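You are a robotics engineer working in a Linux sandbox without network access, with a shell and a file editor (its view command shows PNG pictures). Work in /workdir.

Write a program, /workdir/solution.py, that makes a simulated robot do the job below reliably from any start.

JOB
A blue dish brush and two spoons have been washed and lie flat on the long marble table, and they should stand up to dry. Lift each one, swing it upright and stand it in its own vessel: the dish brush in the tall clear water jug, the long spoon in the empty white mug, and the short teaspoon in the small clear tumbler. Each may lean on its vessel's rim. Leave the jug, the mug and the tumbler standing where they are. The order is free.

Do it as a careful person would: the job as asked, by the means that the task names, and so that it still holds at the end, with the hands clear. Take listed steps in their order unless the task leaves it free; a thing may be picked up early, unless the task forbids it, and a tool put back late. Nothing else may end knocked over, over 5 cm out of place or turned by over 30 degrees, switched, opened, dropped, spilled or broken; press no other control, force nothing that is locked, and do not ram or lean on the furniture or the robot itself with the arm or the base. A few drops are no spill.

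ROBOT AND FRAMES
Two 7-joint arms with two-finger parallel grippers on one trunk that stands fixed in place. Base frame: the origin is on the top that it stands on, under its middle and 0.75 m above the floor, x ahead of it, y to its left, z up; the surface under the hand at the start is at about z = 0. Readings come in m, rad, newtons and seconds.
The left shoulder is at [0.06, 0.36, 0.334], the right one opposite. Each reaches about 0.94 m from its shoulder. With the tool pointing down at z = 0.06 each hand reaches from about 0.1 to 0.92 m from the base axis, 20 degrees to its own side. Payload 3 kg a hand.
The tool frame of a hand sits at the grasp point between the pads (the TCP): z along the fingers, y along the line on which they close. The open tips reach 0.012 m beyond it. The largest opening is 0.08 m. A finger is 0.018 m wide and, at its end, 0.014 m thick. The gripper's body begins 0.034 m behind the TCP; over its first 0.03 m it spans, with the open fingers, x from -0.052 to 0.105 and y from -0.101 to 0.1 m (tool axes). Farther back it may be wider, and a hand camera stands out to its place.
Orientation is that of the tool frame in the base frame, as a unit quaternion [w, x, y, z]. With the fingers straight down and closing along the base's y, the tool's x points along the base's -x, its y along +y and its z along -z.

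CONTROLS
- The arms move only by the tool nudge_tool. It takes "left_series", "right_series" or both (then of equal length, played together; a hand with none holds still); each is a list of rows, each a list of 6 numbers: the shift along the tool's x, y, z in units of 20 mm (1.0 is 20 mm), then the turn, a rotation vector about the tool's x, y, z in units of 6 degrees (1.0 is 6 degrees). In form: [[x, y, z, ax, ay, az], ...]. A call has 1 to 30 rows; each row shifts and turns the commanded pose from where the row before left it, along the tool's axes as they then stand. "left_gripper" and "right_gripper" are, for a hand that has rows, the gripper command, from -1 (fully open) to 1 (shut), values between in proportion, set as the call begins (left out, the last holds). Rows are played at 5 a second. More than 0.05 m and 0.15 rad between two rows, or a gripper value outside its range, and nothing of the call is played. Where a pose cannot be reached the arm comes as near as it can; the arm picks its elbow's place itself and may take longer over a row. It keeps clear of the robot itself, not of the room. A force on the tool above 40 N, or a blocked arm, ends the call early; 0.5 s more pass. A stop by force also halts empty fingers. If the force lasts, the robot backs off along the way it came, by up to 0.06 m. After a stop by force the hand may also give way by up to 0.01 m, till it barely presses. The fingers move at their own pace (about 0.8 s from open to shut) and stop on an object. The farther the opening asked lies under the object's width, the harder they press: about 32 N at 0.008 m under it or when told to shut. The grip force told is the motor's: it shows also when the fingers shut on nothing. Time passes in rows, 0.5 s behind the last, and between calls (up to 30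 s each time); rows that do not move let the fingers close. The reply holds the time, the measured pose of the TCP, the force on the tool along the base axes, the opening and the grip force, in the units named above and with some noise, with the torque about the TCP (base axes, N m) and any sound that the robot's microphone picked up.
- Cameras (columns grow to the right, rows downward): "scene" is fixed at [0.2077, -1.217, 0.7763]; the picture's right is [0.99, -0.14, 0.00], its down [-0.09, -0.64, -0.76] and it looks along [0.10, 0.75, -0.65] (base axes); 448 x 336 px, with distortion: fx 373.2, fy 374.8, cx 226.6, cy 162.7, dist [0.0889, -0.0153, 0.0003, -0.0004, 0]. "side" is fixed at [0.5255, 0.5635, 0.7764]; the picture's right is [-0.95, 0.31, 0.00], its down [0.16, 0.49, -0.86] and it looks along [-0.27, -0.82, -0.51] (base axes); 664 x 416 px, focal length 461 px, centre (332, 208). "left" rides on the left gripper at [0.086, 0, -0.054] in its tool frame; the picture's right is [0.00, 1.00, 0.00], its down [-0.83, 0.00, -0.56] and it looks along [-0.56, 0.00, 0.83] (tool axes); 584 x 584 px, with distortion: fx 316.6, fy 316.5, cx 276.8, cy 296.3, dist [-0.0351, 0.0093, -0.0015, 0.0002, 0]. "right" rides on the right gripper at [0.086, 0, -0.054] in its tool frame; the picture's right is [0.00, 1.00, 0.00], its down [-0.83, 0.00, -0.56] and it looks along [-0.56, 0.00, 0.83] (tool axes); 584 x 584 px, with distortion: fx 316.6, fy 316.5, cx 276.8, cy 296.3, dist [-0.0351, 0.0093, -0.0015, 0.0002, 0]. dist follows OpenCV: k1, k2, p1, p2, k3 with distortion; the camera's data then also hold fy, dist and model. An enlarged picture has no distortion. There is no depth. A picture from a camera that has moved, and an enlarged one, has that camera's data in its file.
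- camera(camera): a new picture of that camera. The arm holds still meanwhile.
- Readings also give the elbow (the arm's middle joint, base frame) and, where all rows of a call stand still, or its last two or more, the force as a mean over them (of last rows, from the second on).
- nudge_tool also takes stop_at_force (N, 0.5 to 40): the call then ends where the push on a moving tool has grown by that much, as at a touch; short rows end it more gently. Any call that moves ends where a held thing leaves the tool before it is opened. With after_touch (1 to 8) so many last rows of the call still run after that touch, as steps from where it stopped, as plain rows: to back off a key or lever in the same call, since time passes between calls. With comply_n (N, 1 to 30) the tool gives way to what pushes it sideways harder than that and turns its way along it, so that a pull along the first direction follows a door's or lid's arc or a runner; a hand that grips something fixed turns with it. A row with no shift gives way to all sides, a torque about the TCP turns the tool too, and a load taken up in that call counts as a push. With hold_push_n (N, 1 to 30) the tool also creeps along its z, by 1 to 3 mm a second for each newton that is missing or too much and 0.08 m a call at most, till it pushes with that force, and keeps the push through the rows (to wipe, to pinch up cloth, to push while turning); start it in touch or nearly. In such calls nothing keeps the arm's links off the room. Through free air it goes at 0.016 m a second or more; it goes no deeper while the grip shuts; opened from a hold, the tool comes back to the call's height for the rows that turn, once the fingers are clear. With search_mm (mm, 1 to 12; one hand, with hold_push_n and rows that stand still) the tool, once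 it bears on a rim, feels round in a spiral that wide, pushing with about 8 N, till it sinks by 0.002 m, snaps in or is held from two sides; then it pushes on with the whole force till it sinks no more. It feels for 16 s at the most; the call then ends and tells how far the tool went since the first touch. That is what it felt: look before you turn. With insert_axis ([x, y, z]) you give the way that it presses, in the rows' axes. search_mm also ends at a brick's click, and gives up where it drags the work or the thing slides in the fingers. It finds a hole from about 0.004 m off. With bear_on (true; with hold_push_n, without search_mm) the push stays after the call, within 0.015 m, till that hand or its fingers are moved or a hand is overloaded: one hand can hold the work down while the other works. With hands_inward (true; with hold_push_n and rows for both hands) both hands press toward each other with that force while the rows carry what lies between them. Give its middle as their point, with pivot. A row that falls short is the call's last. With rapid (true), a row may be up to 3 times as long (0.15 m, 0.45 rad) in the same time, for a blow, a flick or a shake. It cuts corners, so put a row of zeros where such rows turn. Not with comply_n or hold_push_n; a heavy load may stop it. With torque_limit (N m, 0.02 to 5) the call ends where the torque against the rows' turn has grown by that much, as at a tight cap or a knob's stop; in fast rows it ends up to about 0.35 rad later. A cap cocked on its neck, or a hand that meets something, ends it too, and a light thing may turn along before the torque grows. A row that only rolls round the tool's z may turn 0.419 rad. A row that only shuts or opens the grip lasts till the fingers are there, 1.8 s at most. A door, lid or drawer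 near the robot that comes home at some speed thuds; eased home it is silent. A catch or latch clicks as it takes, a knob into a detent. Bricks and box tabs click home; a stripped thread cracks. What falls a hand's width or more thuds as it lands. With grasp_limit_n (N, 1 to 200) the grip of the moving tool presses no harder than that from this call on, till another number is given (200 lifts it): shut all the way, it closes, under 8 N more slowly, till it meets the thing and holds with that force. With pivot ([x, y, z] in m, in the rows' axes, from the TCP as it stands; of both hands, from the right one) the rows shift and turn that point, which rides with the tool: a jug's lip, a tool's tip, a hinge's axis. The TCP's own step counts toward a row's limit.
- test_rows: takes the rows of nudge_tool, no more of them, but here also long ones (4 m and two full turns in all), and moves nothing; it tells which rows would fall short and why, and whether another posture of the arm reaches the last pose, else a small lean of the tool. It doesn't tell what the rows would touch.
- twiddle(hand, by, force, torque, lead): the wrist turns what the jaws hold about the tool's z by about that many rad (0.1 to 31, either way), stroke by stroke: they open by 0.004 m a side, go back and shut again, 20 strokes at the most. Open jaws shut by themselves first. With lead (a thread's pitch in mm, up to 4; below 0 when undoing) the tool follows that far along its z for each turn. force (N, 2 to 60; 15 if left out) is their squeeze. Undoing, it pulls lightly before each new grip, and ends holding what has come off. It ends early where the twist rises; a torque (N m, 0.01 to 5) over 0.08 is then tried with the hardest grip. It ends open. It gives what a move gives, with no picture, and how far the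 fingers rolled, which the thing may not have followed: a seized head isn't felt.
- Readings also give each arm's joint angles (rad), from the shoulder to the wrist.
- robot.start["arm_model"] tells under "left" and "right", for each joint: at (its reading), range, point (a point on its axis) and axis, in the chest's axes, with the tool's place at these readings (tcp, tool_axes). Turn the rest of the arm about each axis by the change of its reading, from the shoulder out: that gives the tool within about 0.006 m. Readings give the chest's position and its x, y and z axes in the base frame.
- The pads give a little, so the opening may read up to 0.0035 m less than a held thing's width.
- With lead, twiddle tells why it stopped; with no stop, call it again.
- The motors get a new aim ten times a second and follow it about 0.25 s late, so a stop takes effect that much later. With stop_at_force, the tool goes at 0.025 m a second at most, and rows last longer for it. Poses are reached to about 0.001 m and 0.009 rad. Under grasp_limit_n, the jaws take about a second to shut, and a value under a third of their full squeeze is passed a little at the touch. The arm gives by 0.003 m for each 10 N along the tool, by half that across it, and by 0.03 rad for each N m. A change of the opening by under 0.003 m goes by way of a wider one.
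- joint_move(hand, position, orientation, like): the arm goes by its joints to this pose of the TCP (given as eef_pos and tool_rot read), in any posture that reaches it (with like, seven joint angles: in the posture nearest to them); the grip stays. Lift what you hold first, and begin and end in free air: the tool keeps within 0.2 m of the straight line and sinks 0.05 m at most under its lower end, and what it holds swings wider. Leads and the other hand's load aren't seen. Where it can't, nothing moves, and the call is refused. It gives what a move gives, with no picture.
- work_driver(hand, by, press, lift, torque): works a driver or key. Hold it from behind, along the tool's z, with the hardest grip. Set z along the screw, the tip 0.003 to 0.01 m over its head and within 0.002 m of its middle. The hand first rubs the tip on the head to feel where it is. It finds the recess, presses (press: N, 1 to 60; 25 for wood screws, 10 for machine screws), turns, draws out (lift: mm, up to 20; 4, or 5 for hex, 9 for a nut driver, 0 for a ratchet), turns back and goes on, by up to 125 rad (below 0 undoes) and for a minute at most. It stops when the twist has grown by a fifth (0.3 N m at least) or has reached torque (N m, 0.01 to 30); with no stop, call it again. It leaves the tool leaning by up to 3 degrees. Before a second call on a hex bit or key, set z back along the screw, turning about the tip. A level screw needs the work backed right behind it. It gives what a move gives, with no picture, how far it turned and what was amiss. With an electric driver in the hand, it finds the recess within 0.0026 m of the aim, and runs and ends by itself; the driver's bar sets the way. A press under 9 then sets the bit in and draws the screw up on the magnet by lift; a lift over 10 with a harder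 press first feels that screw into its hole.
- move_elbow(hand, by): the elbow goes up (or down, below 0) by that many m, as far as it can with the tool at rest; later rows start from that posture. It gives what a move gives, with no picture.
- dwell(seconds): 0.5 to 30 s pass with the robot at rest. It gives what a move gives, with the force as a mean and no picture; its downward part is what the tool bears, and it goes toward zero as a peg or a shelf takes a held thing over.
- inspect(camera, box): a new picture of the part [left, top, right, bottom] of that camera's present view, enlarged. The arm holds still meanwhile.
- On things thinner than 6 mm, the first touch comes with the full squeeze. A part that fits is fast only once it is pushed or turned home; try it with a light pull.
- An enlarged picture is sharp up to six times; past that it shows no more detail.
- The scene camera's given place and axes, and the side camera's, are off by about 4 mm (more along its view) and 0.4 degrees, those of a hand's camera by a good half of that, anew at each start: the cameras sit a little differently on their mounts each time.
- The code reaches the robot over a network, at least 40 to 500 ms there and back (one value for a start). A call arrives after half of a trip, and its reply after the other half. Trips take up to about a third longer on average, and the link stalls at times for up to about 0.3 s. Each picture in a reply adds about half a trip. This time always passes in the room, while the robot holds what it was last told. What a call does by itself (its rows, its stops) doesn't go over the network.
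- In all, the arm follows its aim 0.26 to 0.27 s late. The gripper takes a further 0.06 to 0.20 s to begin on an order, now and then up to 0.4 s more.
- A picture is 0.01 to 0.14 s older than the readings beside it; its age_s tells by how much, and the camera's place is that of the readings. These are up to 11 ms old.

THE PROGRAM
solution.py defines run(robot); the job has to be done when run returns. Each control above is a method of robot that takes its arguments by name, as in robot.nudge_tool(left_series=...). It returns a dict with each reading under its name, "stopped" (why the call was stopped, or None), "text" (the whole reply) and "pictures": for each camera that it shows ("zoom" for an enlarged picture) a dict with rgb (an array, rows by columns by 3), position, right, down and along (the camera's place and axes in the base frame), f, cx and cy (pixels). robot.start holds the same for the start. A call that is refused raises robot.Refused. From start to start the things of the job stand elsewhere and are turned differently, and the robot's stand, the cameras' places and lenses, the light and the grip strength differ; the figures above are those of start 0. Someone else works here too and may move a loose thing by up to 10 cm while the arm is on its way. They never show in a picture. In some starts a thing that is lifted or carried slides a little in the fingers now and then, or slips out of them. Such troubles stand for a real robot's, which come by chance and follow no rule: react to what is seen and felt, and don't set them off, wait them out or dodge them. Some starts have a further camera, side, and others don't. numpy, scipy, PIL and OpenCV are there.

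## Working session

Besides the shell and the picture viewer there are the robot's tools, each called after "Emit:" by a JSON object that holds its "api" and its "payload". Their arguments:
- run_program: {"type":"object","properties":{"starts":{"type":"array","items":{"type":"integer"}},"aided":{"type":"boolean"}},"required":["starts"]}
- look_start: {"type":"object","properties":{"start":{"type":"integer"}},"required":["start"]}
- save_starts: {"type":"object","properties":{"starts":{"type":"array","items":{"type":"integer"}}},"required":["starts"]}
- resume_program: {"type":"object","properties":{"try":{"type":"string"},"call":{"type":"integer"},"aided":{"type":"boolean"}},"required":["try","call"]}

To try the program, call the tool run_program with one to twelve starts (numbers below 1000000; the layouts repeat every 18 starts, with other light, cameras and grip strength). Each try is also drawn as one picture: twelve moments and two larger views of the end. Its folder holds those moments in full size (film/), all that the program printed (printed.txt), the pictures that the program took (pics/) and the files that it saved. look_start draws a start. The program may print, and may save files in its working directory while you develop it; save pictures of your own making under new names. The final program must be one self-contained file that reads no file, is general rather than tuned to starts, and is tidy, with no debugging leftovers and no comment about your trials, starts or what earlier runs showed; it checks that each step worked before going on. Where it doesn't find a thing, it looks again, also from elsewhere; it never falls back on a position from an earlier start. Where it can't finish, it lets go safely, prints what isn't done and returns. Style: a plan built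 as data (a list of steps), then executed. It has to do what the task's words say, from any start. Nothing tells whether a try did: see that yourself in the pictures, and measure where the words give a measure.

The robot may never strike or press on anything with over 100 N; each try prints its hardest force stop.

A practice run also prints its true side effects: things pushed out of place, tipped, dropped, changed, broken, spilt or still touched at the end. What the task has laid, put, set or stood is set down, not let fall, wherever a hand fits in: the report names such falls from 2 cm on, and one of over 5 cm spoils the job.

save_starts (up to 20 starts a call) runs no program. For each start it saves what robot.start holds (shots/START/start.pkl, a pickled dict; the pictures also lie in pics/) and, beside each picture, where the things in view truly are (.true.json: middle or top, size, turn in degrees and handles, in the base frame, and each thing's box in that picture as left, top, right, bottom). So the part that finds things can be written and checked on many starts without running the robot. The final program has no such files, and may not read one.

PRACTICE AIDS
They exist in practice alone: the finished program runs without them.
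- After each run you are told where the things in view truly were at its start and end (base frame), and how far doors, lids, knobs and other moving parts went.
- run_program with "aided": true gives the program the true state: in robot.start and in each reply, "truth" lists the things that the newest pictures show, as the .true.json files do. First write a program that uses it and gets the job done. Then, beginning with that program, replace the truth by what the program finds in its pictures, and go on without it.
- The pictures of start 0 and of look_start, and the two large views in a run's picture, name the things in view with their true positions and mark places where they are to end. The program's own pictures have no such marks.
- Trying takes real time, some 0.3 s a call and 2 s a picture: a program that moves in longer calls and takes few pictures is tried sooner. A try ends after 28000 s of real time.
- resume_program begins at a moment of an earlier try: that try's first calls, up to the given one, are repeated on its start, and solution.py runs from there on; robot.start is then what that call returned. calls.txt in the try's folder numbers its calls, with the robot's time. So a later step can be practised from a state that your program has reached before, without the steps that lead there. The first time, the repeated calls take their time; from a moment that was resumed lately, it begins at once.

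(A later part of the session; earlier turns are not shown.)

```bash
cd /workdir; cat src/job.py
```

```text
# ---------------------------------------------------------------- the job
FOLDED = np.array([0, -0.7, 0, 2.25, 0, 1.55, 0])
EMPTY, ON_EDGE = 0.0005, 0.0032  # openings under which the fingers hold nothing, or a spoon by its thin side
BRINK = 0.13  # nothing is lifted nearer to the table's edge than this
Pick = namedtuple('Pick', 'cost arm grasp way')
Goal = namedtuple('Goal', 'cost spot skims')
Shift = namedtuple('Shift', 'cost pick way spot skims')


class Scene:
    """What is known of the things, and the ways that it leaves the arms."""

    def __init__(self, rig):
        self.rig, self.table, self.clutter = rig, None, []
        self.spots, self.stood, self.failed = {}, set(), {arm: [] for arm in OTHER}
        self.arms, self.parks, self.arm, self.held, self.eyes = [], {}, None, None, []

    def solids(self, without):
        """All that is in the way. A vessel that is yet to be found may be anywhere."""
        found = [solid for name, spot in self.spots.items() if name not in without for solid in solids_of(name, spot)]
        anywhere = [block(self.table.place([0.18, 0]), vessel.top + 0.03, 0, Table.HALF - [0.18, 0]) for name, vessel in VESSELS.items() if name not in self.spots]
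        return found + anywhere + self.clutter + [stood_solid(name, self.spots[HOMES[name]].centre) for name in sorted(self.stood)]

    def find(self, name, sights, without, last, within=0.03, refuted=()):
        """The best match of a thing this close to where it last was, or else on the open table."""
        others = [(other, spot) for other, spot in self.spots.items() if other != name and other not in without]
        taken = self.clutter + [block(spot.centre, 1, VESSELS[other].outer) if other in VESSELS else solids_of(other, spot)[0]
                                for other, spot in [*others, *product([name], refuted)]]

        def free(points):
            return np.min([block_distance(points, solid) for solid in taken] + [self.table.inset(points) + 0.04], 0) > 0.004

        bounds = self.table.place(np.array([-Table.HALF, [Table.HALF[0], Table.OPEN]])) if last is None else last.centre + [[-within], [within]]
        return find(name, sights, bounds.min(0)[:2], bounds.max(0)[:2], free, self.rig.rng, last)

    def space(self, arm, without=(), width=None, load=None):
        other = self.rig.q(OTHER[arm]) if arm == self.arm else self.parks[OTHER[arm]]
        return Space(arm, self.rig.q(arm), other, self.table, self.solids(without), width or self.rig.width(arm), load, self.failed[arm])

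    def choose_parks(self):
        """Ranks the arms by their nearness to the work, and finds each a posture out of the way."""
        work = self.table.place([0, -0.25])
        self.arms = sorted(OTHER, key=lambda arm: np.linalg.norm(SHOULDER * MIRROR[arm] - work))
        for self.arm in self.arms:
            q = FOLDED + np.outer(np.linspace(-2.6, 2.6, 27), np.eye(7)[0])
            places = ball_places(self.arm, q, BALLS[BALLS[:, 0] >= 2])[..., :2]
            away = np.min([np.linalg.norm(places - point[:2], axis=-1) for point in (work, 0 * UP)], (0, 2)) - 0.02 * np.abs(q[:, 0]) + 1
            self.parks[self.arm] = q[np.argmax(np.where(self.space(self.arm).gap(q, TRAVEL) > 0, away, 0))]

    def picks(self, arm, name, grasps, height, most):
        """Ways for an arm to come down on a utensil with one of these grasps, best first."""
        space = self.space(arm, [name], UTENSILS[name].opening)
        options = descents(space, name, self.spots[name], grasps, height)
        return [Pick(way.cost, arm, options[way.index][2], way) for way in clear_ways(space, options, CLOSE, most=most)]

    def inset(self, name, spot):
        return self.table.inset(spot.centre + np.outer([-0.35, 0.35], length_of(name) * heading(spot.yaw))).min()

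    def lifting_pick(self, able, name):
        picks = (pick for arm, grasps in able.items() for pick in self.picks(arm, name, grasps, lift_height(name), 18))
        return next((pick for pick in picks if pick.cost < 10), None)

    def placing(self, arm, name, seat, reached=None):
        """The best way for an arm to stand a utensil in its vessel, with its stance, or None; on from a pose of it that the hand has reached."""
        vessel, centre, space = VESSELS[HOMES[name]], self.spots[HOMES[name]].centre, self.space(arm, [name], UTENSILS[name].opening)
        options = [(placing_path(seat_hold(name, seat), vessel, stance, centre), cost, stance) for stance, cost in stances(name, vessel, centre, self.table.bounds)]
        if reached is None:
            ways = clear_ways(space, options, CLOSE)
        else:
            aim = self.rig.aim[arm]
            options = [([aim, *path[1:]], cost + 30 * apart(aim, path[reached]), stance) for path, cost, stance in options if apart(aim, path[reached]) < 0.04]
            ways = clear_ways(space, options, CLOSE / 2, space.q)
        return (ways[0], options[ways[0].index][2]) if ways else None

    def able_grips(self, name):
        """The arms and the places on its handle by which a utensil can be stood in its vessel."""
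        return ((arm, back) for arm in self.arms for back in UTENSILS[name].grips
                if self.placing(arm, name, seat_of(name, lifting_grasps(name)[0]._replace(back=back))))

    def able_grasps(self, name):
        grips = list(self.able_grips(name))
        return {arm: [grasp for grasp in lifting_grasps(name) if (arm, grasp.back) in grips] for arm, _ in grips}

    def bars(self, name):
        """Whether this utensil, once it stands, would leave no way to the vessel of another."""
        others = [other for other in HOMES if other != name and other not in self.stood and any(self.able_grips(other))]
        self.stood.add(name)
        barred = not all(any(self.able_grips(other)) for other in others)
        self.stood.remove(name)
        return barred

    def clearance(self, name, moves, turns):
        """For moves of a lying utensil: its gap to all else along the way, and the room for a hand over it at the end."""
        here, share, along = self.spots[name], np.linspace(0, 1, 13)[:, None, None], sections(name, 7)[0][:, :1]
        points = (here.centre + share * moves)[:, :, None] + along * heading(here.yaw + share[..., 0] * turns)[:, :, None]
        clear = np.min([block_distance(points, solid) for solid in self.solids([name, self.held])] + [self.table.inset(points) + 0.01]
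                       + [rod_distance(points, *MAST[3][:2]) - MAST[3][2]], (0, 3))
        hand = points[-1] + 0.09 * UP
        return clear, np.min([foot_distance(hand) - 0.015, *(rod_distance(hand, a, b) - radius for a, b, radius in MAST[2:])], (0, 2))

    def free_spots(self, able, name):
        """Clear spots round a utensil; those where one of these arms could lift it are the cheapest."""
        here = self.spots[name]
        moves = np.vstack([0 * UP] + [ring(far, 12 if far < 0.15 else 20) for far in (0.04, 0.08, 0.12, 0.17, 0.23, 0.31)])
        moves, turns = np.repeat(moves, 15, 0), np.tile(np.radians(np.arange(-175, 176, 25)), len(moves))
        clear, room = self.clearance(name, moves, turns)
        usable = np.flatnonzero((clear[-1] > 0.03) & (room > -0.01))
        costs = 8 * np.linalg.norm(moves, axis=1) + 0.7 * np.abs(turns) + 40 * np.clip(0.06 - np.minimum(clear[-1], room + 0.02), 0, 0.1)
        skims = clear.min(0) >= np.minimum(clear[0] - 0.002, 0.028)
        goals = [Goal(costs[i] + 3 * (not skims[i]), here._replace(centre=here.centre + moves[i], yaw=here.yaw + turns[i]), skims[i]) for i in usable]
        costs = np.array([goal.cost for goal in goals])
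        totals = np.full(len(goals), np.inf)
        for arm, grasps in able.items():
            paths = [plumb_path(name, grasps[0], goal.spot, lift_height(name)) for goal in goals]
            for way in clear_ways(self.space(arm, [name], UTENSILS[name].opening), list(zip(paths, costs + 2 * self.arms.index(arm))), 0.012, most=80):
                totals[way.index] = min(totals[way.index], way.cost)
        brink = np.array([np.interp(self.inset(name, goal.spot), [0, BRINK, BRINK + 0.01, BRINK + 0.06], [16, 6, 1, 0]) for goal in goals])
        places = np.c_[8 * moves, 0.7 * heading(turns)][usable]
        onward = (2 * cross_distance(places, places) + totals - costs + brink).min(1, initial=20)
        totals = np.where(np.isfinite(totals), totals, 25 + 0.5 * costs + onward) + brink
        return [goals[i]._replace(cost=totals[i]) for i in np.argsort(totals)[:150]]

    def layings(self, arm, name, grasp, goals, height):
        """Ways for an arm that holds a utensil in this grasp to lay it at one of these goals."""
        options = [(plumb_path(name, grasp, goal.spot, height), goal.cost) for goal in goals]
        return clear_ways(self.space(arm, [name], UTENSILS[name].opening), options, CLOSE, most=1)

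    def shifting(self, able, name):
        """A pick anywhere on a utensil, and a way to take it to a better spot: skimming the table if it can be."""
        picks = [pick._replace(cost=pick.cost + 2 * rank) for rank, arm in enumerate(self.arms)
                 for pick in self.picks(arm, name, shifting_grasps(name), HOVER, 120)]
        kinds = {}
        for pick in sorted(picks, key=lambda pick: pick.cost):
            kinds.setdefault((pick.arm, *np.round(pick.way.first / 1.2), round(pick.grasp.tilt * 2), round(pick.grasp.back / 0.04)), pick)
        goals = [goal for goal in self.free_spots(able, name) if apart(lying(goal.spot), lying(self.spots[name])) > 0.008]
        near, options = [goal for goal in goals if goal.skims], []
        for pick in list(kinds.values())[:25] if goals else []:
            if any(shift.cost < pick.cost + goals[0].cost + 1 for shift in options):
                break
            skims = [(skim_path(pick.way.poses[-1], grasp_hold(name, settled(pick.grasp)), goal.spot), goal.cost) for goal in near]
            ways = clear_ways(self.space(pick.arm, [name], UTENSILS[name].opening), skims, CLOSE, pick.way.last, 1)
            options += [Shift(pick.cost + way.cost, pick, way, near[way.index].spot, True) for way in ways]
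            if 0.38 < pick.grasp.back / length_of(name) < 0.5 and abs(pick.grasp.skew) < 0.3:
                ways = self.layings(pick.arm, name, pick.grasp, goals, 1.5 * HOVER)
                options += [Shift(pick.cost + way.cost + 6, pick, way, goals[way.index].spot, False) for way in ways]
        return min(options, key=lambda shift: shift.cost, default=None)

    def pulls(self, name):
        """Straight moves that take a utensil toward the open without touching other things, with their costs; best first."""
        moves = np.vstack([0 * UP] + [ring(far, 16) for far in (0.04, 0.08, 0.12, 0.16)])
        clear, room = self.clearance(name, moves, np.zeros(len(moves)))
        costs = 40 * (np.clip(0.08 - clear[-1], 0, 1) + np.clip(0.1 - room, 0, 1)) + 10 * np.linalg.norm(moves, axis=1)
        useful = (clear.min(0) > np.minimum(clear[0] - 0.003, 0.022)) & (room > min(room[0] + 0.01, 0)) & moves.any(1)
        return [(moves[i], costs[i]) for i in np.argsort(costs) if useful[i]]

    def dragging(self, name):
        """A way and an arm that draw a utensil toward the open with one fingertip, or None."""
        options, pulls = [], self.pulls(name)
        for arm in self.arms:
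            space = self.space(arm, [name], WIDE_OPEN)
            poses = pressings(space, name, self.spots[name], self.rig.rng)
            groups = ([(drag_path(pose, move), cost) for pose in poses for move, cost in pulls[first:first + 5]] for first in range(0, len(pulls), 5))
            options += [(way, arm) for way in next(filter(None, (clear_ways(space, drags, CLOSE) for drags in groups)), [])]
        return min(options, key=lambda option: option[0].cost, default=None)

    def seen_from(self, q, cells, reach):
        """How well the working hand's camera sees each cell of the table in each posture."""
        axes, origins = link_frames(self.arm, q)
        eye = origins[:, 7] + axes[:, 7] @ CAMERA_PLACE
        ray = cells - eye[:, None]
        local, far = ray @ (axes[:, 7] @ CAMERA_AXES), np.linalg.norm(ray, axis=-1)
        across, down = local[..., 0] / np.maximum(local[..., 2], 1e-3), local[..., 1] / np.maximum(local[..., 2], 1e-3)
        inside = (np.abs(across) < 0.78) & (down > -0.8) & (down < 0.2) & ((np.abs(across) > 0.2) | (self.held is None))
        arms = [np.c_[ball_places(OTHER[self.arm], self.rig.q(OTHER[self.arm]), BALLS)[0], BALLS[:, 4]], BASES]
        arms += [np.r_[spot.centre + 0.045 * UP, 0.048] for name, spot in self.spots.items() if name == 'mug']
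        own = BALLS[BALLS[:, 0] <= 4]
        for k, places in enumerate(ball_places(self.arm, q, own)):
            balls = np.vstack(arms + [np.c_[places, own[:, 4]]])
            offset = balls[:, :3] - eye[k]
            along = np.clip(unit(ray[k]) @ offset.T, 0, far[k][:, None])
            inside[k] &= (dot(offset, offset) - 2 * along * (unit(ray[k]) @ offset.T) + along ** 2 > balls[:, 3] ** 2).all(1)
        return inside * well_seen(ray, reach)

    def lookout(self, space, cells, need, reach):
        """The posture from which the hand camera sees most of the cells that need a look."""
        rng, count = self.rig.rng, 500
        target = cells[rng.choice(len(cells), count, p=need / need.sum())]
        eye = target + np.c_[rng.normal(0, 0.09, (count, 2)), rng.uniform(0.42 * reach, min(0.9 * reach, 0.5), count)]
        rot, pos = camera_pose(eye, target + np.c_[rng.normal(0, 0.06, (count, 2)), np.zeros(count)], heading(rng.uniform(0, 2 * np.pi, count)))
        q = postures(self.arm, rot, pos, ROLLS).reshape(count, -1, 7)
        effort = np.where(slack(q) > 0.2, np.linalg.norm(q - space.q, axis=-1), np.inf)
        q, effort = q[np.arange(count), effort.argmin(1)], effort.min(1)
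        effort += sum(5 * np.exp(-np.linalg.norm(eye - earlier, axis=1) / 0.06) for earlier in self.eyes[-5:])
        keep = np.argsort(effort)[:min(250, np.isfinite(effort).sum())]
        keep = keep[space.gap(q[keep], TRAVEL) > 0]
        if not len(keep):
            raise Setback('there is no place to look from')
        best = keep[np.argmax((self.seen_from(q[keep], cells, reach) @ need + 0.01) / (1 + 0.12 * effort[keep]))]
        self.eyes.append(eye[best])
        return q[best]


class Job:
    """The steps of the job. Each checks what it did, and raises a Setback if that is not as planned."""

    def __init__(self, robot):
        self.rig = Rig(robot)
        self.scene = Scene(self.rig)
        self.seat = self.pick = self.stance = None
        self.retreat, self.doubted, self.done = [], {*UTENSILS, *VESSELS}, set()
        self.put_off, self.rolled = Counter(), Counter()

    # ------------------------------------------------------------ moving
    @property
    def arm(self):
        return self.scene.arm

    @property
    def held(self):
        return self.scene.held

    def space(self):
        return self.scene.space(self.arm, [self.held], load=load_of(self.held, self.seat) if self.held else None)
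< truncated lines 224-365 >
...else 0, last))
                guess = self.scene.find(name, sights[-16:], self.doubted, last if turn < 4 else None, 0.16, refuted)
            note('guess', name, guess.quality, guess.view, error(name, guess.spot))
            if guess.quality > 0.62 or guess.quality > 0.5 and by_foot(name, guess.spot):
                if spot := self.confirm(name, guess, sights, np.roll((0.52, 0.38), turn)):
                    self.scene.spots[name] = spot
                    self.doubted.discard(name)
                    return True
                if guess.quality < 0.75 and guess.spot is not last:
                    refuted.append(guess.spot)
        return False

    def look_twice(self):
        """Two pictures from side by side, the left one first. The hand steps to where it has more room."""
        (rot, pos), space, first = self.rig.aim[self.arm], self.space(), self.look()
        places = pos + np.outer([0.018, -0.018], rot[:, 1])
        side = np.argmin([space.crowding(follow(self.arm, space.q[None], rot[None], place[None])) for place in places])
        self.move([(rot, places[side])], 0.01, stop_at_force=5)
        return [first, self.look()][::1 - 2 * side]

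    def stands(self, name, places):
        """Whether a utensil is seen to stand out of its vessel, from where the hand is or from so many other places."""
        vessel, spot = HOMES[name], self.scene.spots[HOMES[name]]
        for place in range(places + 1):
            if place:
                self.travel(self.scene.lookout(self.space(), np.vstack([points_of(vessel, spot) + high * UP for high in (0, 0.05)]), np.ones(24), 0.45))
            area = standing(name, self.look_twice(), spot, self.scene.table.bounds)
            note('stands', name, round(area * 1e6))
            if area > 0.00012:
                return True
        return False

    def search(self, name):
        """Looks for a thing anew, first round where it last was. A utensil that got lost over its vessel may stand in it."""
        scene = self.scene
        if name in scene.stood and self.stands(name, 2):
            self.done.add(name)
            del scene.spots[name]
            raise Setback(f'the {name} stands already')
        if not self.locate(name, [], 8, scene.spots.get(name)):
            raise NoRoom(f'the {name} is not to be found')
        scene.stood.discard(name)

    def recheck(self, name, sight, tolerance):
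        """A thing has to be where it was; tells the small move from where it was thought to be."""
        old = new = self.scene.spots[name]
        sight = self.closer(name, sight, old)
        if name in VESSELS or match(name, [sight], old, self.rig.rng, 1).view > 0.3:
            quality, view, new = self.scene.find(name, [sight], self.doubted, old)
            note('recheck', name, sight.enlarged, quality, view, error(name, new))
            if quality < 0.38 or view < 0.2 or not same_spot(name, old, new, tolerance, [sight]):
                self.doubted.add(name)
                raise Setback(f'the {name} is not where it was')
        self.scene.spots[name] = new if name in UTENSILS else old._replace(centre=new.centre)
        return compose(lying(new), inverse(lying(old)))

    def measure_seat(self, sights):
        seat, quality = seat_seen(self.held, sights, self.rig.width(self.arm), self.seat, self.rig.rng)
        note('seat', self.held, len(sights), quality, np.r_[1000 * seat.back, np.degrees(seat[1:4])].round(), seat_error(self.held, seat, self.rig.pose(self.arm)))
        if quality < 0.35:
            raise Setback(f'the {self.held} is not seen in the hand')
        self.seat = seat

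    # ------------------------------------------------------------ handling
    def follow_up(self, way, onward=()):
        self.scene.failed[self.arm].append(way.first)
        self.travel(way.first)
        if not self.rig.reaches(self.arm, [*way.poses, *onward]):
            raise Setback(f'the {self.arm} hand cannot follow its way')

    def approach(self, arm, way, opening, onward=()):
        """Takes the opened hand to the start of a way that it can follow. Till a grip succeeds, the posture counts as a poor one."""
        self.use(arm)
        self.rig.grip(arm, opening)
        self.follow_up(way, onward)

    def take(self, name, pick, onward=()):
        """Goes down to a lying utensil and grips it."""
        poses = pick.way.poses
        self.approach(pick.arm, pick.way, UTENSILS[name].opening, onward)
        if apart(poses[0], poses[2]) > 0.02:
            self.recheck(name, self.look(), 0.02)
            self.retreat = poses[:1]
            self.move(poses[1:3])
        change = self.recheck(name, self.look(), 0.015)
        poses = [compose(change, pose) for pose in poses]
        self.retreat = poses[-2::-1]
        self.move(poses[2:5], 0.005, stop_at_force=4)
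        touch = self.feel_down(poses[-1], 0.003, 0)
        self.doubted.add(name)
        if touch is not None and touch > 0.0025:
            raise Setback(f'the fingers came down on something beside the {name}')
        self.recheck(name, self.look(), 0.012)
        self.rig.grip(self.arm, 0)
        note('width', self.rig.width(self.arm), touch)
        if self.rig.width(self.arm) < EMPTY:
            raise Setback(f'the fingers shut beside the {name}')
        self.scene.failed[self.arm].pop()
        self.doubted.discard(name)
        self.scene.held, self.seat = name, seat_of(name, pick.grasp)
        self.seat = self.seat._replace(roll=self.seat.roll + self.scene.spots[name].lie)

    def lay(self, way, spot, slope=0.0):
        """Lays the held utensil at a spot; where it slopes, its low end first."""
        name, rest = self.held, way.poses[-1]
        self.travel(way.first)
        reach = length_of(name) - self.seat.back
        arc = [reach * (np.sin(angle) * UP + (1 - np.cos(angle)) * heading(spot.yaw)) for angle in np.linspace(slope, 0, 5)]
        self.rig.slide(self.arm, [shifted(rest, by + 0.002 * UP) for by in [arc[0] + 0.03 * UP, *arc]], 0.005, stop_at_force=8)
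        self.scene.spots[name], self.retreat = spot, way.poses[-2::-1]
        self.let_go(UTENSILS[name].opening)

    def drag(self, name, way, arm):
        """Sets a fingertip on a utensil that cannot be gripped where it lies, and draws it out."""
        note('drag', arm, name, way.cost, way.poses[3][1], way.poses[3][0][:, 2], way.poses[-2][1] - way.poses[3][1])
        self.approach(arm, way, WIDE_OPEN)
        poses = way.poses
        for stage in (1, 2):
            rot, pos = self.recheck(name, self.look(), 0.015)
            tip = poses[3][1] + lowest_tips(poses[3][0][None])[0]
            poses = _, near, _, press, *_, end, clear = [shifted(pose, pos + rot @ tip - tip) for pose in poses]
            self.retreat = [near, clear]
            self.move([poses[stage]], 0.01)
        touch = self.feel_down(press, 0.002, 0.015)
        note('touch', touch)
        if touch is None or not self.rig.state['stopped']:
            raise Setback(f'the fingertip did not come down on the {name}')
        for high in touch + np.array([-0.001, -0.0002, 0.0006]):
            moved = (self.rig.aim[arm][1] - press[1]) * [1, 1, 0]
            if not self.rig.slide(arm, [shifted(press, moved + high * UP), shifted(end, high * UP)], 0.005, stop_at_force=18):
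                break
        spot, moved = self.scene.spots[name], (self.rig.aim[arm][1] - press[1]) * [1, 1, 0]
        note('dragged', moved, high - touch, self.rig.state['stopped'])
        self.scene.spots[name] = spot._replace(centre=spot.centre + moved)
        self.doubted.add(name)
        self.retreat = [shifted(press, 0.85 * moved + 0.15 * (end[1] - press[1]) + 0.015 * UP), clear]
        self.back_off()

    def shift(self, name, shift):
        """Grips a utensil and lays it at a better spot."""
        note('shift', shift.pick.arm, name, shift.pick.grasp, 'skim' if shift.skims else 'HIGH', shift.spot, shift.cost)
        path = shift.way.poses
        self.take(name, shift.pick, path[1:-3:2] if shift.skims else [])
        if shift.skims:
            self.retreat = None
            self.move([shifted(self.rig.aim[self.arm], SKIM * UP), *path[1:-3]], 0.012)
            self.rig.slide(self.arm, [shifted(path[-3], 0.0015 * UP)], 0.002, stop_at_force=3)
            self.scene.spots[name], self.retreat = shift.spot, path[-2:]
            self.let_go(UTENSILS[name].opening)
        else:
            self.back_off()
            self.lay(shift.way, shift.spot)
        with suppress(Setback):
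            self.recheck(name, self.look(), 0.03)

    def make_room(self, name, vessel):
        """Finds a way to grip a utensil near its handle's end, moving it first to where there is one."""
        for turn in range(6):
            for thing in [thing for thing in (*VESSELS, name) if thing in self.doubted]:
                self.search(thing)
            if not turn and self.put_off[name] < 4 and self.scene.bars(name):
                self.put_off[name] += 1
                raise NoRoom(f'the {name} would stand in the way of another')
            able = self.scene.able_grasps(name)
            if not able:
                raise NoRoom(f'neither hand can get over the {vessel}')
            self.pick = self.scene.lifting_pick(able, name)
            if self.pick and self.scene.inset(name, self.scene.spots[name]) > BRINK:
                return
            shift = self.scene.shifting(able, name)
            if self.pick and not (shift and shift.skims and self.scene.inset(name, shift.spot) > self.scene.inset(name, self.scene.spots[name]) + 0.02):
                return
            if shift and shift.cost > 24 and not self.put_off[name]:
                self.put_off[name] += 1
                raise NoRoom(f'the {name} is better left till there is more room')
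            if shift and shift.pick.cost < 12:
                self.shift(name, shift)
            elif drag := self.scene.dragging(name):
                self.drag(name, *drag)
            else:
                break
        raise NoRoom(f'there is no room to lift the {name}')

    def lift(self, name, vessel):
        """Grips a utensil near its handle's end and raises it."""
        note('lift', self.pick.arm, name, self.pick.grasp, self.pick.cost)
        self.take(name, self.pick)
        if self.rig.width(self.arm) < ON_EDGE and self.rolled[name] < 3:
            self.rolled[name] += 1
            raise Setback(f'the {name} rolled onto its edge')
        self.back_off()
        self.look(at_load=True)

    def path(self, vessel):
        return placing_path(seat_hold(self.held, self.seat), VESSELS[vessel], self.stance, self.scene.spots[vessel].centre)

    def line_up(self, reached):
        """Chooses the stance anew for what was last seen; tells whether the hand can go on from the pose that it has reached."""
        found = self.scene.placing(self.arm, self.held, self.seat, reached)
        if found:
            self.stance = found[1]
        return found and self.rig.reaches(self.arm, found[0].poses[1:])

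    def bring(self, name, vessel):
        """Carries the held utensil to its vessel and swings it upright over the rim, making sure of both."""
        for _ in range(4):
            for thing in sorted(self.doubted & VESSELS.keys()):
                self.search(thing)
            found = self.scene.placing(self.arm, name, self.seat)
            if not found:
                raise Setback(f'there is no room for the hand over the {vessel}')
            note('place', found[0].cost)
            self.scene.failed[self.arm].append(found[0].first)
            self.travel(found[0].first)
            sight = self.look(at_load=True)
            self.recheck(vessel, sight, 0.03)
            if self.line_up(0):
                self.move(self.path(vessel)[1:2])
                self.look(at_load=True, earlier=[sight])
                if self.line_up(1):
                    return
        raise Setback(f'the {name} cannot be brought in line with the {vessel}')

    def lower(self, name, vessel):
        """Lets the held utensil down onto the vessel's floor."""
        _, over, inside, floor, *_ = self.path(vessel)
        self.move([over])
        self.retreat = [over]
        if self.feel_down(inside, 0, 0) is not None:
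            raise Setback(f'the {name} met something at the rim of the {vessel}')
        self.recheck(vessel, self.look(), 0.015)
        touch = self.feel_down(floor, 0.01, 0.015)
        note('floor', touch)
        self.check()
        if touch is None:
            raise Setback(f'the {name} did not meet the floor of the {vessel}')
        self.seat = self.seat._replace(back=self.seat.back - touch - 0.001)

    def release(self, name, vessel):
        """Leans the utensil toward the rim and leaves it there."""
        *_, floor, leaning, half, clear = self.path(vessel)
        self.move([floor])
        self.rig.slide(self.arm, [leaning], 0.005, stop_at_force=3)
        self.retreat = [half, clear]
        self.lose(name)
        self.let_go(UTENSILS[name].opening)
        if not self.stands(name, 0):
            raise Setback(f'the {name} is not seen in the {vessel}')
        del self.scene.spots[name]
        self.done.add(name)

    def put_down(self):
        """Lays the held utensil on a free part of the table."""
        name, (back, pitch, *_) = self.held, self.seat
        side = 1 if pitch > -np.pi / 4 else -1
        grasp = Grasp(0, back, min(np.pi / 2 - side * pitch, np.pi / 4), side, 0.0)
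        goals = self.scene.free_spots(self.scene.able_grasps(name), name)
        ways = self.scene.layings(self.arm, name, grasp, goals, 1.5 * HOVER if balanced(name, back) else lift_height(name))
        if not ways:
            raise Setback(f'there is no room to put the {name} down')
        self.lay(ways[0], goals[ways[0].index].spot, np.pi / 2 - grasp.tilt - side * pitch)
        self.doubted.add(name)

    def recover(self, keep):
        """Gets the hand clear after a setback; what it holds is kept if it is this thing, or else put down."""
        if self.held and self.rig.pose(self.arm)[1][2] > HOVER and (self.retreat is not None):
            self.rig.grip(self.arm, 0)
            self.back_off()
            if self.held != keep or balanced(self.held, self.seat.back):
                self.put_down()
        else:
            if self.held:
                self.doubted.add(self.held)
            self.let_go(max(self.rig.width(self.arm), min(self.rig.width(self.arm) + 0.024, UTENSILS['dish brush'].opening)))

    def finish(self):
        """Folds the working arm away."""
        self.travel(self.scene.parks[self.arm])

    def abandon(self):
        """Lets what is still held down to where it touches, and opens the hand."""
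        self.rig.slide(self.arm, [shifted(self.rig.aim[self.arm], -self.rig.aim[self.arm][1] * UP)], 0.005, stop_at_force=4)
        self.retreat = None
        self.let_go(UTENSILS[self.held].opening)
```

```bash
cd /workdir; sed -n 220,370p src/job.py
```

```text
        return self.scene.held

    def space(self):
        return self.scene.space(self.arm, [self.held], load=load_of(self.held, self.seat) if self.held else None)

    def use(self, arm):
        """Makes this the working arm, with the other one folded away."""
        self.scene.arm = OTHER[arm]
        if np.abs(self.rig.q(self.arm) - self.scene.parks[self.arm]).max() > 0.2:
            self.travel(self.scene.parks[self.arm])
        self.scene.arm = arm

    def travel(self, q):
        self.rig.travel(self.space(), q, self.check)

    def move(self, poses, step=0.02, **options):
        self.check(self.rig.slide(self.arm, poses, step, **options))

    def lose(self, name):
        """The held utensil is taken to be under the hand, and in its vessel if that is near, till it is seen."""
        scene, home = self.scene, self.scene.spots[HOMES[name]].centre
        scene.held, scene.spots[name] = None, Spot(self.rig.pose(self.arm)[1] * [1, 1, 0], scene.spots[name].yaw)
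        if np.linalg.norm(scene.spots[name].centre - home) < 0.12:
            scene.stood.add(name)
        self.doubted.add(name)

    def check(self, stopped=None):
        """What was held has to be in the hand still, and a move has to have come to its end."""
        if self.held and (self.rig.width(self.arm) < EMPTY or 'left the tool' in (self.rig.state['stopped'] or '')):
            name = self.held
            self.lose(name)
            raise Setback(f'the {name} slipped out of the fingers')
        if stopped:
            raise Setback(f'the {self.arm} hand did not get through: {stopped}')

    def feel_down(self, pose, early, late):
        """Lowers the tool to this pose and on till it touches; tells how far above the pose that was, or None."""
        before = np.inf
        for high, step in ((early, 0.005), (-late, 0.0015)):
            while self.rig.slide(self.arm, [shifted(pose, high * UP)], step, stop_at_force=3):
                self.check()
                height = self.rig.pose(self.arm)[1][2] - pose[1][2]
                if abs(height) < 0.0015 or height > before - 0.0015:
                    return height
                before = height
        return None

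    def back_off(self):
        """Takes the hand back along its way in, from where it now is; straight up if there is none."""
        poses, self.retreat = self.retreat, []
        height = self.rig.aim[self.arm][1][2]
        poses = [shifted(self.rig.aim[self.arm], HOVER * UP)] if poses is None else [pose for pose in poses if pose[1][2] > height]
        if poses:
            self.move(poses, 0.015)

    def let_go(self, opening):
        self.scene.held = None
        self.rig.grip(self.arm, opening)
        self.back_off()

    # ------------------------------------------------------------ looking
    def look(self, at_load=False, earlier=()):
        """A picture from the working hand. A vessel that it should show, and does not, is doubted from now on."""
        sight = Sight(self.rig.picture(self.arm), self.arm, self.rig.state)
        if at_load:
            self.measure_seat([*earlier, sight])
        if self.held:
            rot, pos = compose(sight.hand, seated(self.held, self.seat))
            sight.hide(edges_at(sight, self.held, rot[None], pos[None])[0][0])
        for name in sorted(VESSELS.keys() - self.doubted):
            found = match(name, [sight], self.scene.spots[name], self.rig.rng, 4)
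            if found.view > 0.9 and found.quality < 0.25:
                note('doubt', name, found.quality, found.view)
                self.doubted.add(name)
        return sight

    def closer(self, name, sight, spot):
        """An enlarged picture of a spoon at an arm's foot, where it shows faintly or only in part; else this picture."""
        box = by_foot(name, spot) and sight.box_round(points_of(name, spot))
        return Sight(self.rig.enlargement(self.arm, box), self.arm, self.rig.state, enlarged=True) if box else sight

    def go_and_look(self, cells, need, reach=0.8):
        """Takes the hand camera to where it sees most of the cells that need a look; to another such place if it cannot get there."""
        for left in (2, 1, 0):
            held = self.held
            try:
                self.travel(self.scene.lookout(self.space(), cells, need, reach))
                return self.look()
            except Setback:
                if held != self.held or not left:
                    raise

    def look_at(self, points, reach):
        return self.go_and_look(points, np.ones(len(points)), 0.65 if self.held else reach)

    def look_further(self, sights, height, near=None):
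        """A picture of what these have not shown of the table at this height; first of the open part, or of that near a spot."""
        cells = self.scene.table.cells(0.045)
        need = np.interp(self.scene.table.local(cells)[:, 1], [0.1, 0.35], [1, 0.1])
        if near:
            need *= 0.02 + np.exp(-np.linalg.norm(cells - near.centre, axis=1) ** 2 / 0.03)
        cells = cells + height * UP
        for sight in sights:
            need *= 1 - 0.7 * sight.sample(sight.shown, cells) * well_seen(cells - sight.eye, 0.8)
        return self.go_and_look(cells, need)

    def survey(self):
        """Finds the table, what stands in the way, and the things of the job."""
        scene, sights = self.scene, []
        fixed = [Sight(picture, camera, self.rig.start) for camera, picture in self.rig.start['pictures'].items()]
        scene.table = find_table(fixed)
        scene.choose_parks()
        self.use(scene.arms[0])
        for _ in range(7):
            sights.append(self.look_further(sights, 0))
        scene.table = find_table(fixed + sights)
        scene.clutter = [*find_boxes(fixed + sights, scene.table), block(scene.table.place([0.16, Table.OPEN + 0.22]), 0.27, 0, (0.22, 0.22))]
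        note('table', scene.table.centre, [np.r_[scene.table.local(b[:3]), b[4:7]] for b in scene.clutter[:-1]])
        for name in [*VESSELS, *UTENSILS]:
            self.locate(name, sights, 4)

    def confirm(self, name, guess, sights, reaches):
        """The spot on which a guess and a look from close by agree, or two such looks; None if there is none."""
        for reach in reaches:
            sights.append(self.look_at(points_of(name, guess.spot), reach))
            sight = self.closer(name, sights[-1], guess.spot)
            found = self.scene.find(name, [sight], self.doubted, guess.spot)
            note('close', name, sight.enlarged, found.quality, found.view, error(name, found.spot))
            if found.quality < 0.52 or found.view < (0.45 if sight.enlarged else 0.3):
                break
            if guess.quality + found.quality > (1.3 if sight.enlarged else 1.55) and same_spot(name, guess.spot, found.spot, 0.012, [sight]):
                return found.spot
            if not sight.enlarged:
                break
            guess = found
        return None

    def locate(self, name, sights, rounds, last=None):
        """Finds a thing in these pictures or in further ones, first near where it last was, and makes sure of it; tells whether it did."""
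        refuted = []
        for turn in range(rounds):
            if last and not turn:
                guess = Match(0.65, 1, last)
            else:
                if turn > bool(last) or not sights:
                    sights.append(self.look_further(sights, 0.8 * VESSELS[name].top if name in VESSELS else 0, last))
                guess = self.scene.find(name, sights[-16:], self.doubted, last if turn < 4 else None, 0.16, refuted)
            note('guess', name, guess.quality, guess.view, error(name, guess.spot))
            if guess.quality > 0.62 or guess.quality > 0.5 and by_foot(name, guess.spot):
                if spot := self.confirm(name, guess, sights, np.roll((0.52, 0.38), turn)):
                    self.scene.spots[name] = spot
```

```bash
cd /workdir; cat src/main.py src/rig.py src/body.py
```

```text
# ---------------------------------------------------------------- the plan
FETCH, STAND = (Job.make_room, Job.lift), (Job.bring, Job.lower, Job.release)
PLAN = [(name, vessel, FETCH + STAND) for name, vessel in HOMES.items()]


def attempt(step, *arguments, times=1):
    """Tries a step up to so many times; tells what went wrong the last time, or None once it works."""
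    for left in reversed(range(times)):
        try:
            return step(*arguments)
        except Setback as setback:
            note('SETBACK', setback)
            if not left:
                return setback


def work_through(job):
    """Carries out the plan. A task that is set back starts anew, or waits for the others; tells the last trouble of each."""
    tries, waiting, troubles = dict.fromkeys(HOMES, 16), set(), {}
    while pending := [task for task in PLAN if task[0] not in job.done and tries[task[0]] > 0]:
        if all(task[0] in waiting for task in pending):
            tries.update({name: tries[name] - 2 for name in waiting})
            waiting.clear()
        name, vessel, steps = next(task for task in pending if task[0] not in waiting)
        LOG['task'] = name  # dev
        if time.time() - LOG['t0'] > 2700: break  # dev
        tries[name] -= 1
        setbacks = (attempt(step, job, name, vessel) for step in steps if not (job.held and step in FETCH))
        troubles[name] = next(filter(None, setbacks), None)
        if troubles[name]:
            attempt(job.recover, name if tries[name] % 2 and tries[name] > 0 else None, times=3)
        if name in job.done:
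            waiting.clear()
        elif not job.held and (isinstance(troubles[name], NoRoom) or tries[name] % 4 == 0):
            waiting.add(name)
        if job.held and tries[name] <= 0:
            attempt(job.abandon)
    return troubles


def run(robot):
    robot = spy(robot)  # dev
    job = Job(robot)
    unseen = attempt(job.survey, times=3)
    troubles = dict.fromkeys(HOMES, unseen) if unseen else work_through(job)
    attempt(job.finish, times=2)
    for name, vessel, _ in PLAN:
        print(f'The {name} stands in the {vessel}.' if name in job.done else f'Not done: the {name} is not in the {vessel}, as {troubles.get(name)}.')


# ---------------------------------------------------------------- driving the arms
CAMERA_PLACE = np.array([0.086, 0, -0.054])
CAMERA_AXES = np.array([[0, 1, 0], [-0.8275, 0, -0.5613], [-0.5613, 0, 0.8275]]).T
ROLLS = np.linspace(LOW[6] + 0.12, HIGH[6] - 0.12, 32)
TRAVEL, CLOSE = 0.03, 0.006
UP = np.array([0., 0, 1])


class Setback(Exception):
    """A step did not work as planned; it may be tried anew."""


class NoRoom(Setback):
    """A step has to wait till other things are out of the way."""


def heading(yaw):
    return np.stack([np.cos(yaw), np.sin(yaw), np.zeros_like(yaw)], -1)


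def ring(radius, count):
    return radius * heading(np.arange(count) * 2 * np.pi / count)


def turned(axis, angle):
    return Rotation.from_rotvec(np.asarray(axis) * np.asarray(angle)[..., None]).as_matrix()


def camera_pose(eye, target, down):
    """The tool pose that puts the hand camera at eye, looking at target, with the picture's down toward down."""
    along = unit(np.subtract(target, eye))
    down = unit(down - dot(down, along)[..., None] * along)
    rot = np.stack([np.cross(down, along), down, along], -1) @ CAMERA_AXES.T
    return rot, eye - rot @ CAMERA_PLACE


def blend(first, second, count):
    """So many poses on the straight way from the first pose to the second, which is the last of them."""
    share = np.arange(1, count + 1)[:, None] / count
    swing = Rotation.from_matrix(first[0].T @ second[0]).as_rotvec()
    return list(zip(first[0] @ Rotation.from_rotvec(share * swing).as_matrix(), first[1] + share * (second[1] - first[1])))


def slack(q):
    return np.minimum(q - LOW, HIGH - q).min(-1)


class Rig:
    """The robot with its latest readings."""

    def __init__(self, robot):
        self.robot, self.start, self.state = robot, robot.start, robot.start
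        self.aim = {arm: self.pose(arm) for arm in OTHER}
        self.rng = np.random.default_rng(0)

    def q(self, arm):
        return np.array(self.state[arm + '_joint angles'])

    def pose(self, arm):
        rot = Rotation.from_quat(np.roll(self.state[arm + '_tool_rot'], -1)).as_matrix()
        return rot, np.array(self.state[arm + '_eef_pos'])

    def width(self, arm):
        return self.state[arm + '_grip_width']

    def picture(self, camera):
        return self.robot.camera(camera=camera)['pictures'][camera]

    def enlargement(self, camera, box):
        return self.robot.inspect(camera=camera, box=box)['pictures']['zoom']

    def rows(self, arm, poses):
        rows, (rot, pos) = [], self.aim[arm]
        for next_rot, next_pos in poses:
            swing = Rotation.from_matrix(rot.T @ next_rot).as_rotvec()
            rows.append(np.r_[rot.T @ (next_pos - pos) / 0.02, swing / np.radians(6)].tolist())
            rot, pos = next_rot, next_pos
        return rows

    def steps(self, arm, corners, step):
        poses, last = [], self.aim[arm]
        for corner in corners:
            swing = Rotation.from_matrix(last[0].T @ corner[0]).magnitude()
            poses += blend(last, corner, int(max(np.linalg.norm(corner[1] - last[1]) / step, swing / 0.08)) + 1)
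            last = corner
        return poses

    def reaches(self, arm, corners):
        """Whether the tool can go through these poses and back again."""
        poses = self.steps(arm, [*corners, *corners[-2::-1], self.aim[arm]], 0.04)
        reply = self.robot.test_rows(**{arm + '_series': self.rows(arm, poses[:30])})
        return 'fall short' not in reply['text']

    def slide(self, arm, corners, step=0.02, **options):
        """Moves the tool in straight lines through these poses; tells why it stopped early, if it did."""
        poses = self.steps(arm, corners, step)
        for first in range(0, len(poses), 30):
            part = poses[first:first + 30]
            self.state = self.robot.nudge_tool(**{arm + '_series': self.rows(arm, part)}, **options)
            self.aim[arm] = self.pose(arm) if self.state['stopped'] else part[-1]
            if self.state['stopped'] or np.linalg.norm(self.pose(arm)[1] - part[-1][1]) > 0.01:
                return self.state['stopped'] or 'it fell short'
        return None

    def grip(self, arm, width):
        orders = {arm + '_series': [[0] * 6] * 3, arm + '_gripper': float(np.clip(1 - width / 0.04, -1, 1))}
        self.state = self.robot.nudge_tool(**orders)
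        if self.state['stopped']:
            self.aim[arm] = self.pose(arm)

    def hop(self, arm, q):
        """Moves the arm by its joints; tells why it stopped early, if it did."""
        rot, pos = tool_pose(arm, q)
        orientation = np.roll(Rotation.from_matrix(rot).as_quat(), 1)
        try:
            self.state = self.robot.joint_move(hand=arm, position=pos.tolist(), orientation=orientation.tolist(), like=q.tolist())
        except self.robot.Refused:
            return self.slide(arm, [(rot, pos)], 0.03) if self.reaches(arm, [(rot, pos)]) else 'it found no way'
        self.aim[arm] = self.pose(arm) if self.state['stopped'] else (rot, pos)
        return self.state['stopped']

    def travel(self, space, goal, check):
        """Takes the arm to these joint angles in short hops, with a check after each, planning anew where it strays."""
        arm = space.arm
        for _ in range(6):
            paths = (space.route(self.q(arm), goal, *demand, self.rng) for demand in ((TRAVEL, 0), (TRAVEL, 0.06), (TRAVEL / 2, 0.15)))
            path = next(filter(None, paths), None)
            if path is None:
                raise Setback(f'there is no clear way for the {arm} arm')
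            hops = [q for a, b in zip(path, path[1:]) for q in np.linspace(a, b, int(np.abs(a - b).max() / 0.45) + 2)[1:]]
            for q in hops:
                check(self.hop(arm, q))
                if np.abs(np.subtract(*ball_places(arm, [q, self.q(arm)], BALLS[BALLS[:, 0] >= 2]))).max() > 0.03:
                    break
            if q is hops[-1] and space.gap(self.q(arm)[None], 0)[0] > min(space.gap(goal[None], 0)[0] - 0.005, 0):
                return
        raise Setback(f'the {arm} arm does not keep to its way')




# ---------------------------------------------------------------- the robot's body and the room
def beads(link, start, end, radius, count=2):
    return [(link, *p, radius) for p in np.linspace(start, end, count)]


# Balls that fill the links and the hand: link, place in its frame, radius.
BALLS = np.array(
    beads(0, (0, -0.03, 0), (0, -0.075, 0), 0.058) + beads(0, (0, -0.04, -0.06), (0, -0.01, -0.11), 0.058)
    + beads(1, (0, 0, 0.03), (0, 0, 0.075), 0.058) + beads(1, (0, -0.06, 0.04), (0, -0.12, 0.005), 0.058)
    + beads(1, (0, -0.17, 0), (0, -0.22, 0), 0.06) + beads(2, (0.01, 0.005, -0.06), (0.05, 0.035, -0.03), 0.056)
    + beads(2, (0.0825, 0.02, 0), (0.0825, 0.06, 0), 0.057) + beads(3, (0, 0, 0.02), (0, 0, 0.06), 0.057)
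    + beads(3, (-0.04, 0.03, 0.035), (-0.08, 0.065, 0), 0.057) + beads(4, (0, 0, -0.27), (0, 0.005, -0.22), 0.058)
    + beads(4, (0, 0.04, -0.185), (0, 0.04, -0.185), 0.05, 1) + beads(4, (0, 0.075, -0.145), (0, 0.09, -0.055), 0.036, 4)
    + beads(4, (0, 0.035, 0), (0, 0.08, 0), 0.054) + beads(5, (0, 0, 0.005), (0.045, 0, 0.005), 0.053)
    + beads(5, (0.088, 0.04, 0), (0.088, -0.012, 0), 0.05) + beads(6, (0, 0, 0.06), (0, 0, 0.085), 0.048)
    + beads(6, (-0.015, -0.04, 0.08), (-0.013, -0.072, 0.086), 0.025)
    + beads(6, (0.015, -0.04, 0.08), (0.013, -0.072, 0.086), 0.025)
    + beads(7, (0, -0.082, -0.052), (0, 0.082, -0.052), 0.022, 9) + beads(7, (0, -0.075, -0.08), (0, 0.075, -0.08), 0.028, 7)
    + beads(7, (0, -0.068, -0.1), (0, 0.068, -0.1), 0.03, 5)
    + beads(7, (-0.035, -0.015, -0.07), (-0.035, 0.015, -0.07), 0.022)
    + beads(7, (-0.035, -0.015, -0.1), (-0.035, 0.015, -0.1), 0.022)
    + beads(7, (0.035, 0, -0.1), (0.07, 0, -0.075), 0.013, 3) + beads(7, (0.089, 0, -0.061), (0.089, 0, -0.061), 0.02, 1))
# Rods (one end, the other, radius): the mast with its foot and head.
MAST = [((0.007, 0, 0), (-0.163, 0, 0.81), 0.019), ((-0.163, 0, 0.81), (-0.163, 0, 1.1), 0.05),
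        ((-0.1, 0, 0.088), (0.06, 0, 0.088), 0.03), ((0, 0, -0.1), (0, 0, 0.015), 0.045)]
MAST_LEAN = 0.21
# The drums that make up an arm's foot: x, y on either side, radius, bottom and top.
FOOT = np.array([(0.065, 0.3536, 0.087, 0.036, 0.17), (-0.0106, 0.3584, 0.087, 0.036, 0.111)])
SWAY = np.array([1, 1.2, 0.9, 1, 0.6, 0.6, 0.35])  # how much each joint moves the arm
OTHER = {'left': 'right', 'right': 'left'}


def finger_balls(width):
    return np.array([ball for side in (-1, 1) for ball in
                     beads(7, (0, side * (width / 2 + 0.007), 0.001), (0, side * (width / 2 + 0.015), -0.025), 0.0105, 3)])


def ball_places(arm, q, balls):
    axes, origins = link_frames(arm, q)
    link = balls[:, 0].astype(int)
    return sum(axes[..., k][:, link] * balls[:, k + 1, None] for k in range(3)) + origins[:, link]


def rod_distance(points, start, end):
    span, offset = np.subtract(end, start), points - start
    share = np.clip(offset @ span / (span @ span + 1e-12), 0, 1)
    return np.sqrt(np.maximum(dot(offset, offset) - share * (2 * offset @ span - share * (span @ span)), 0))


def cross_distance(first, second):
    square = dot(first, first)[..., None] + dot(second, second)[..., None, :] - 2 * first @ np.swapaxes(second, -1, -2)
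    return np.sqrt(np.maximum(square, 0))


def block(centre, top, radius=0.0, half=(0.0, 0.0), yaw=0.0, hole=-1.0):
    """An upright solid on the table: a rectangle, grown by a radius, with a round hole if need be."""
    return np.array([centre[0], centre[1], top, radius, half[0], half[1], yaw, hole])


def edge_distance(out, over):
    """From a solid, for points that are so far out of its side and beyond its end; below zero inside."""
    return np.sqrt(np.maximum(out, 0) ** 2 + np.maximum(over, 0) ** 2) + np.minimum(np.maximum(out, over), 0)


def block_distance(points, solid):
    x, y, top, radius, half_x, half_y, yaw, hole = solid
    dx, dy = points[..., 0] - x, points[..., 1] - y
    along = np.maximum(np.abs(dx * np.cos(yaw) + dy * np.sin(yaw)) - half_x, 0)
    across = np.maximum(np.abs(dy * np.cos(yaw) - dx * np.sin(yaw)) - half_y, 0)
    far, over = np.sqrt(along ** 2 + across ** 2), points[..., 2] - top
    return edge_distance(np.maximum(far - radius, hole - far), over)


def foot_distance(points):
    x, y, z = np.moveaxis(points, -1, 0)
    return np.min([edge_distance(np.hypot(x - middle, np.abs(y) - side) - radius, np.maximum(bottom - z, z - top))
                   for middle, side, radius, bottom, top in FOOT], 0)


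class Space:
    """Where one arm, with what it holds, may be. All gaps are in metres beyond the margin that is kept."""

    def __init__(self, arm, q, other_q, table, solids, width, load, shunned):
        self.arm, self.q, self.table, self.solids, self.shunned = arm, q, table, solids, shunned
        parts = [BALLS, finger_balls(width)] + ([] if load is None else [np.c_[np.full(len(load), 7), load]])
        self.balls = np.vstack(parts)
        self.link, self.radius = self.balls[:, 0], self.balls[:, 4]
        self.tips = np.arange(len(self.balls)) >= len(BALLS)
        self.load = np.arange(len(self.balls)) >= len(BALLS) + len(parts[1])
        self.other = ball_places(OTHER[arm], other_q, BALLS)[0]

    def fixed_gaps(self, places, which, margin):
        """Gaps of some of the balls to each of the things that stand still."""
        radius, link = self.radius[which], self.link[which]
        near = margin + np.where(link == 7, 0, np.where(link >= 5, 0.008, 0.02))
        low, high = self.table.bounds
        yield (np.minimum(places - low, high - places)[..., :2].min(-1) - np.maximum(near, 0.015) - radius).min(-1)
        yield (high[2] - places[..., 2] - radius).min(-1)
        yield (places[..., 2] - np.where(self.tips[which], 3 * margin - 0.04, 2 * near - margin - 0.004) - radius).min(-1)
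        low, high = places.min((0, 1), initial=9), places.max((0, 1), initial=-9)
        for solid in self.solids:
            close = block_distance((low + high) / 2, solid) < np.linalg.norm(high - low) / 2 + 0.1
            yield (block_distance(places, solid) - near - radius).min(-1) if close else np.ones(len(places))
        for start, end, thick in MAST:
            yield (rod_distance(places, start, end) - thick - near - radius + 0.004 * (link == 7)).min(-1)
        yield (foot_distance(places) - near - radius - np.where(self.tips[which], 0.005, 0.002) + (link < 2)).min(-1)

    def hand_gap(self, rot, pos, margin):
        which = self.link == 7
        return reduce(np.minimum, self.fixed_gaps(self.balls[which, 1:4] @ np.swapaxes(rot, 1, 2) + pos[:, None], which, margin))

    def gaps(self, places, margin):
        """Gaps of the arm, and apart from those of its load, to each thing and to the robot itself."""
        gaps = [gap for which in ((self.link >= 1) & ~self.load, self.load) if which.any() for gap in self.fixed_gaps(places[:, which], which, margin)]
        shoulder, middle = self.link <= 1, (self.link >= 2) & (self.link <= 4)
        for first, second, keep in ((shoulder, self.link >= 5, 0.03), (shoulder, self.link == 4, 0.015), (middle, self.link == 7, 0.012)):
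            apart = cross_distance(places[:, first], places[:, second]) - self.radius[first, None] - self.radius[second]
            gaps.append(apart.min((1, 2)) - keep)
        gaps.append((cross_distance(places, self.other) - self.radius[:, None] - BALLS[:, 4]).min((1, 2)) - 0.035)
        x, y, z = places[:, self.link <= 5].T
        before_mast, own_side = self.table.facing * (x + MAST_LEAN * z), -MIRROR[self.arm][1] * y
        return np.stack([*gaps, np.maximum(before_mast, own_side).min(0) + 0.02], -1)

    def gap(self, q, margin):
        return self.gaps(ball_places(self.arm, q, self.balls), margin).min(-1)

    def crowding(self, q):
        """How much the arm lacks of a wide berth in this posture."""
        return np.nan_to_num(np.maximum(-self.gaps(ball_places(self.arm, q, self.balls), 0.04), 0) ** 2, nan=1).sum()

    def care(self, places, ceiling):
        """What is wished for: a wide berth round the vessels, which may have been moved; a load low and over open table."""
        solids = np.array(self.solids)
        wishes = [(block_distance(places, solid + block((0, 0), 0, 0.09)) - self.radius).min(-1) - 0.02 for solid in solids[solids[:, 4:6].max(1) == 0]]
        if self.load.any():
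            middle, hand = places[:, self.load].mean(1), places[:, self.tips & ~self.load].mean(1)
            wishes += [block_distance(middle * [1, 1, 0], solid) - 0.06 for solid in solids[solids[:, 4:6].min(1) > 0]]
            wishes += [hand[:, 2] - middle[:, 2] + 0.02, ceiling - places[:, self.load, 2].min(1), self.table.inset(middle) - 0.1]
        return np.reshape(wishes, (-1, len(places))).T

    def route(self, start, goal, margin, leeway, rng):
        """Joint-space corners from start to goal, or None. What is asked of the way shrinks toward an end that lacks it."""
        ends = np.array([start, goal])
        at_ends = ball_places(self.arm, ends, self.balls)
        ceiling = at_ends[:, self.load, 2].min(1, initial=1).max() + 0.07

        def gaps(places):
            return np.c_[self.gaps(places, margin), self.care(places, ceiling) + leeway]

        lack = np.minimum(gaps(at_ends) - 0.004, 0)

        def free(q):
            places = ball_places(self.arm, q, self.balls)
            closeness = np.clip(1.25 - np.linalg.norm(places[:, None] - at_ends, axis=-1).max(-1, keepdims=True) / (0.1 + 3 * np.abs(lack)), 0, 1)
            return (gaps(places) >= (lack * closeness).min(1)).all(1)

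        def clear(a, b):
            line = np.linspace(a, b, int(np.abs(a - b).max() / 0.035) + 2)
            return free(line[1::6]).all() and free(line).all()

        if clear(start, goal):
            return [start, goal]
        nodes, known = ends, {(0, 1): False}
        for spread in np.linspace(0.3, 1.2, 14):
            share = np.clip(rng.uniform(-0.25, 1.25, (400, 1)), 0, 1)
            new = start + share * (goal - start)
            if len(nodes) > 200:
                parts = connected_components(csr_matrix(length), directed=False)[1]
                crowding = (apart < 1.0).sum(1) * np.bincount(parts)[parts] ** 0.5
                new = nodes[rng.choice(len(nodes), 400, p=(1 / crowding) / (1 / crowding).sum())]
            new = np.clip(new + spread * rng.uniform(0.3, 1, (400, 1)) * rng.normal(size=(400, 7)), LOW + 0.16, HIGH - 0.16)
            nodes = np.vstack([nodes, new[free(new)][:120]])
            apart = cross_distance(nodes * SWAY, nodes * SWAY)
            length = np.where(apart <= np.sort(apart, axis=1)[:, :15].max(1, keepdims=True), 0.01 + apart + apart ** 2, 0)
            for _ in range(120):
                for (i, j), good in known.items():
                    length[i, j] = length[j, i] = good * apart[i, j]
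                before = dijkstra(csr_matrix(length), directed=False, indices=1, return_predecessors=True)[1]
                if before[0] < 0:
                    break
                chain = [0]
                while chain[-1] != 1:
                    chain.append(before[chain[-1]])
                for edge in zip(chain, chain[1:]):
                    if edge not in known:
                        known[edge] = known[edge[::-1]] = clear(*nodes[list(edge)])
                if all(known[edge] for edge in zip(chain, chain[1:])):
                    return shortened(list(nodes[chain]), clear, rng)
        return None


def shortened(path, clear, rng):
    """A joint-space path with its corners cut where that is clear."""
    for _ in range(40):
        (i, u), (j, v) = ((int(t), t % 1) for t in np.sort(rng.uniform(0, len(path) - 1, 2)))
        a, b = path[i] + u * (path[i + 1] - path[i]), path[j] + v * (path[j + 1] - path[j])
        if i < j and clear(a, b):
            path = path[:i + 1] + [a, b] + path[j + 1:]
    index = 0
    while index + 2 < len(path):
        if clear(path[index], path[index + 2]):
            del path[index + 1]
        else:
            index += 1
    return path
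```

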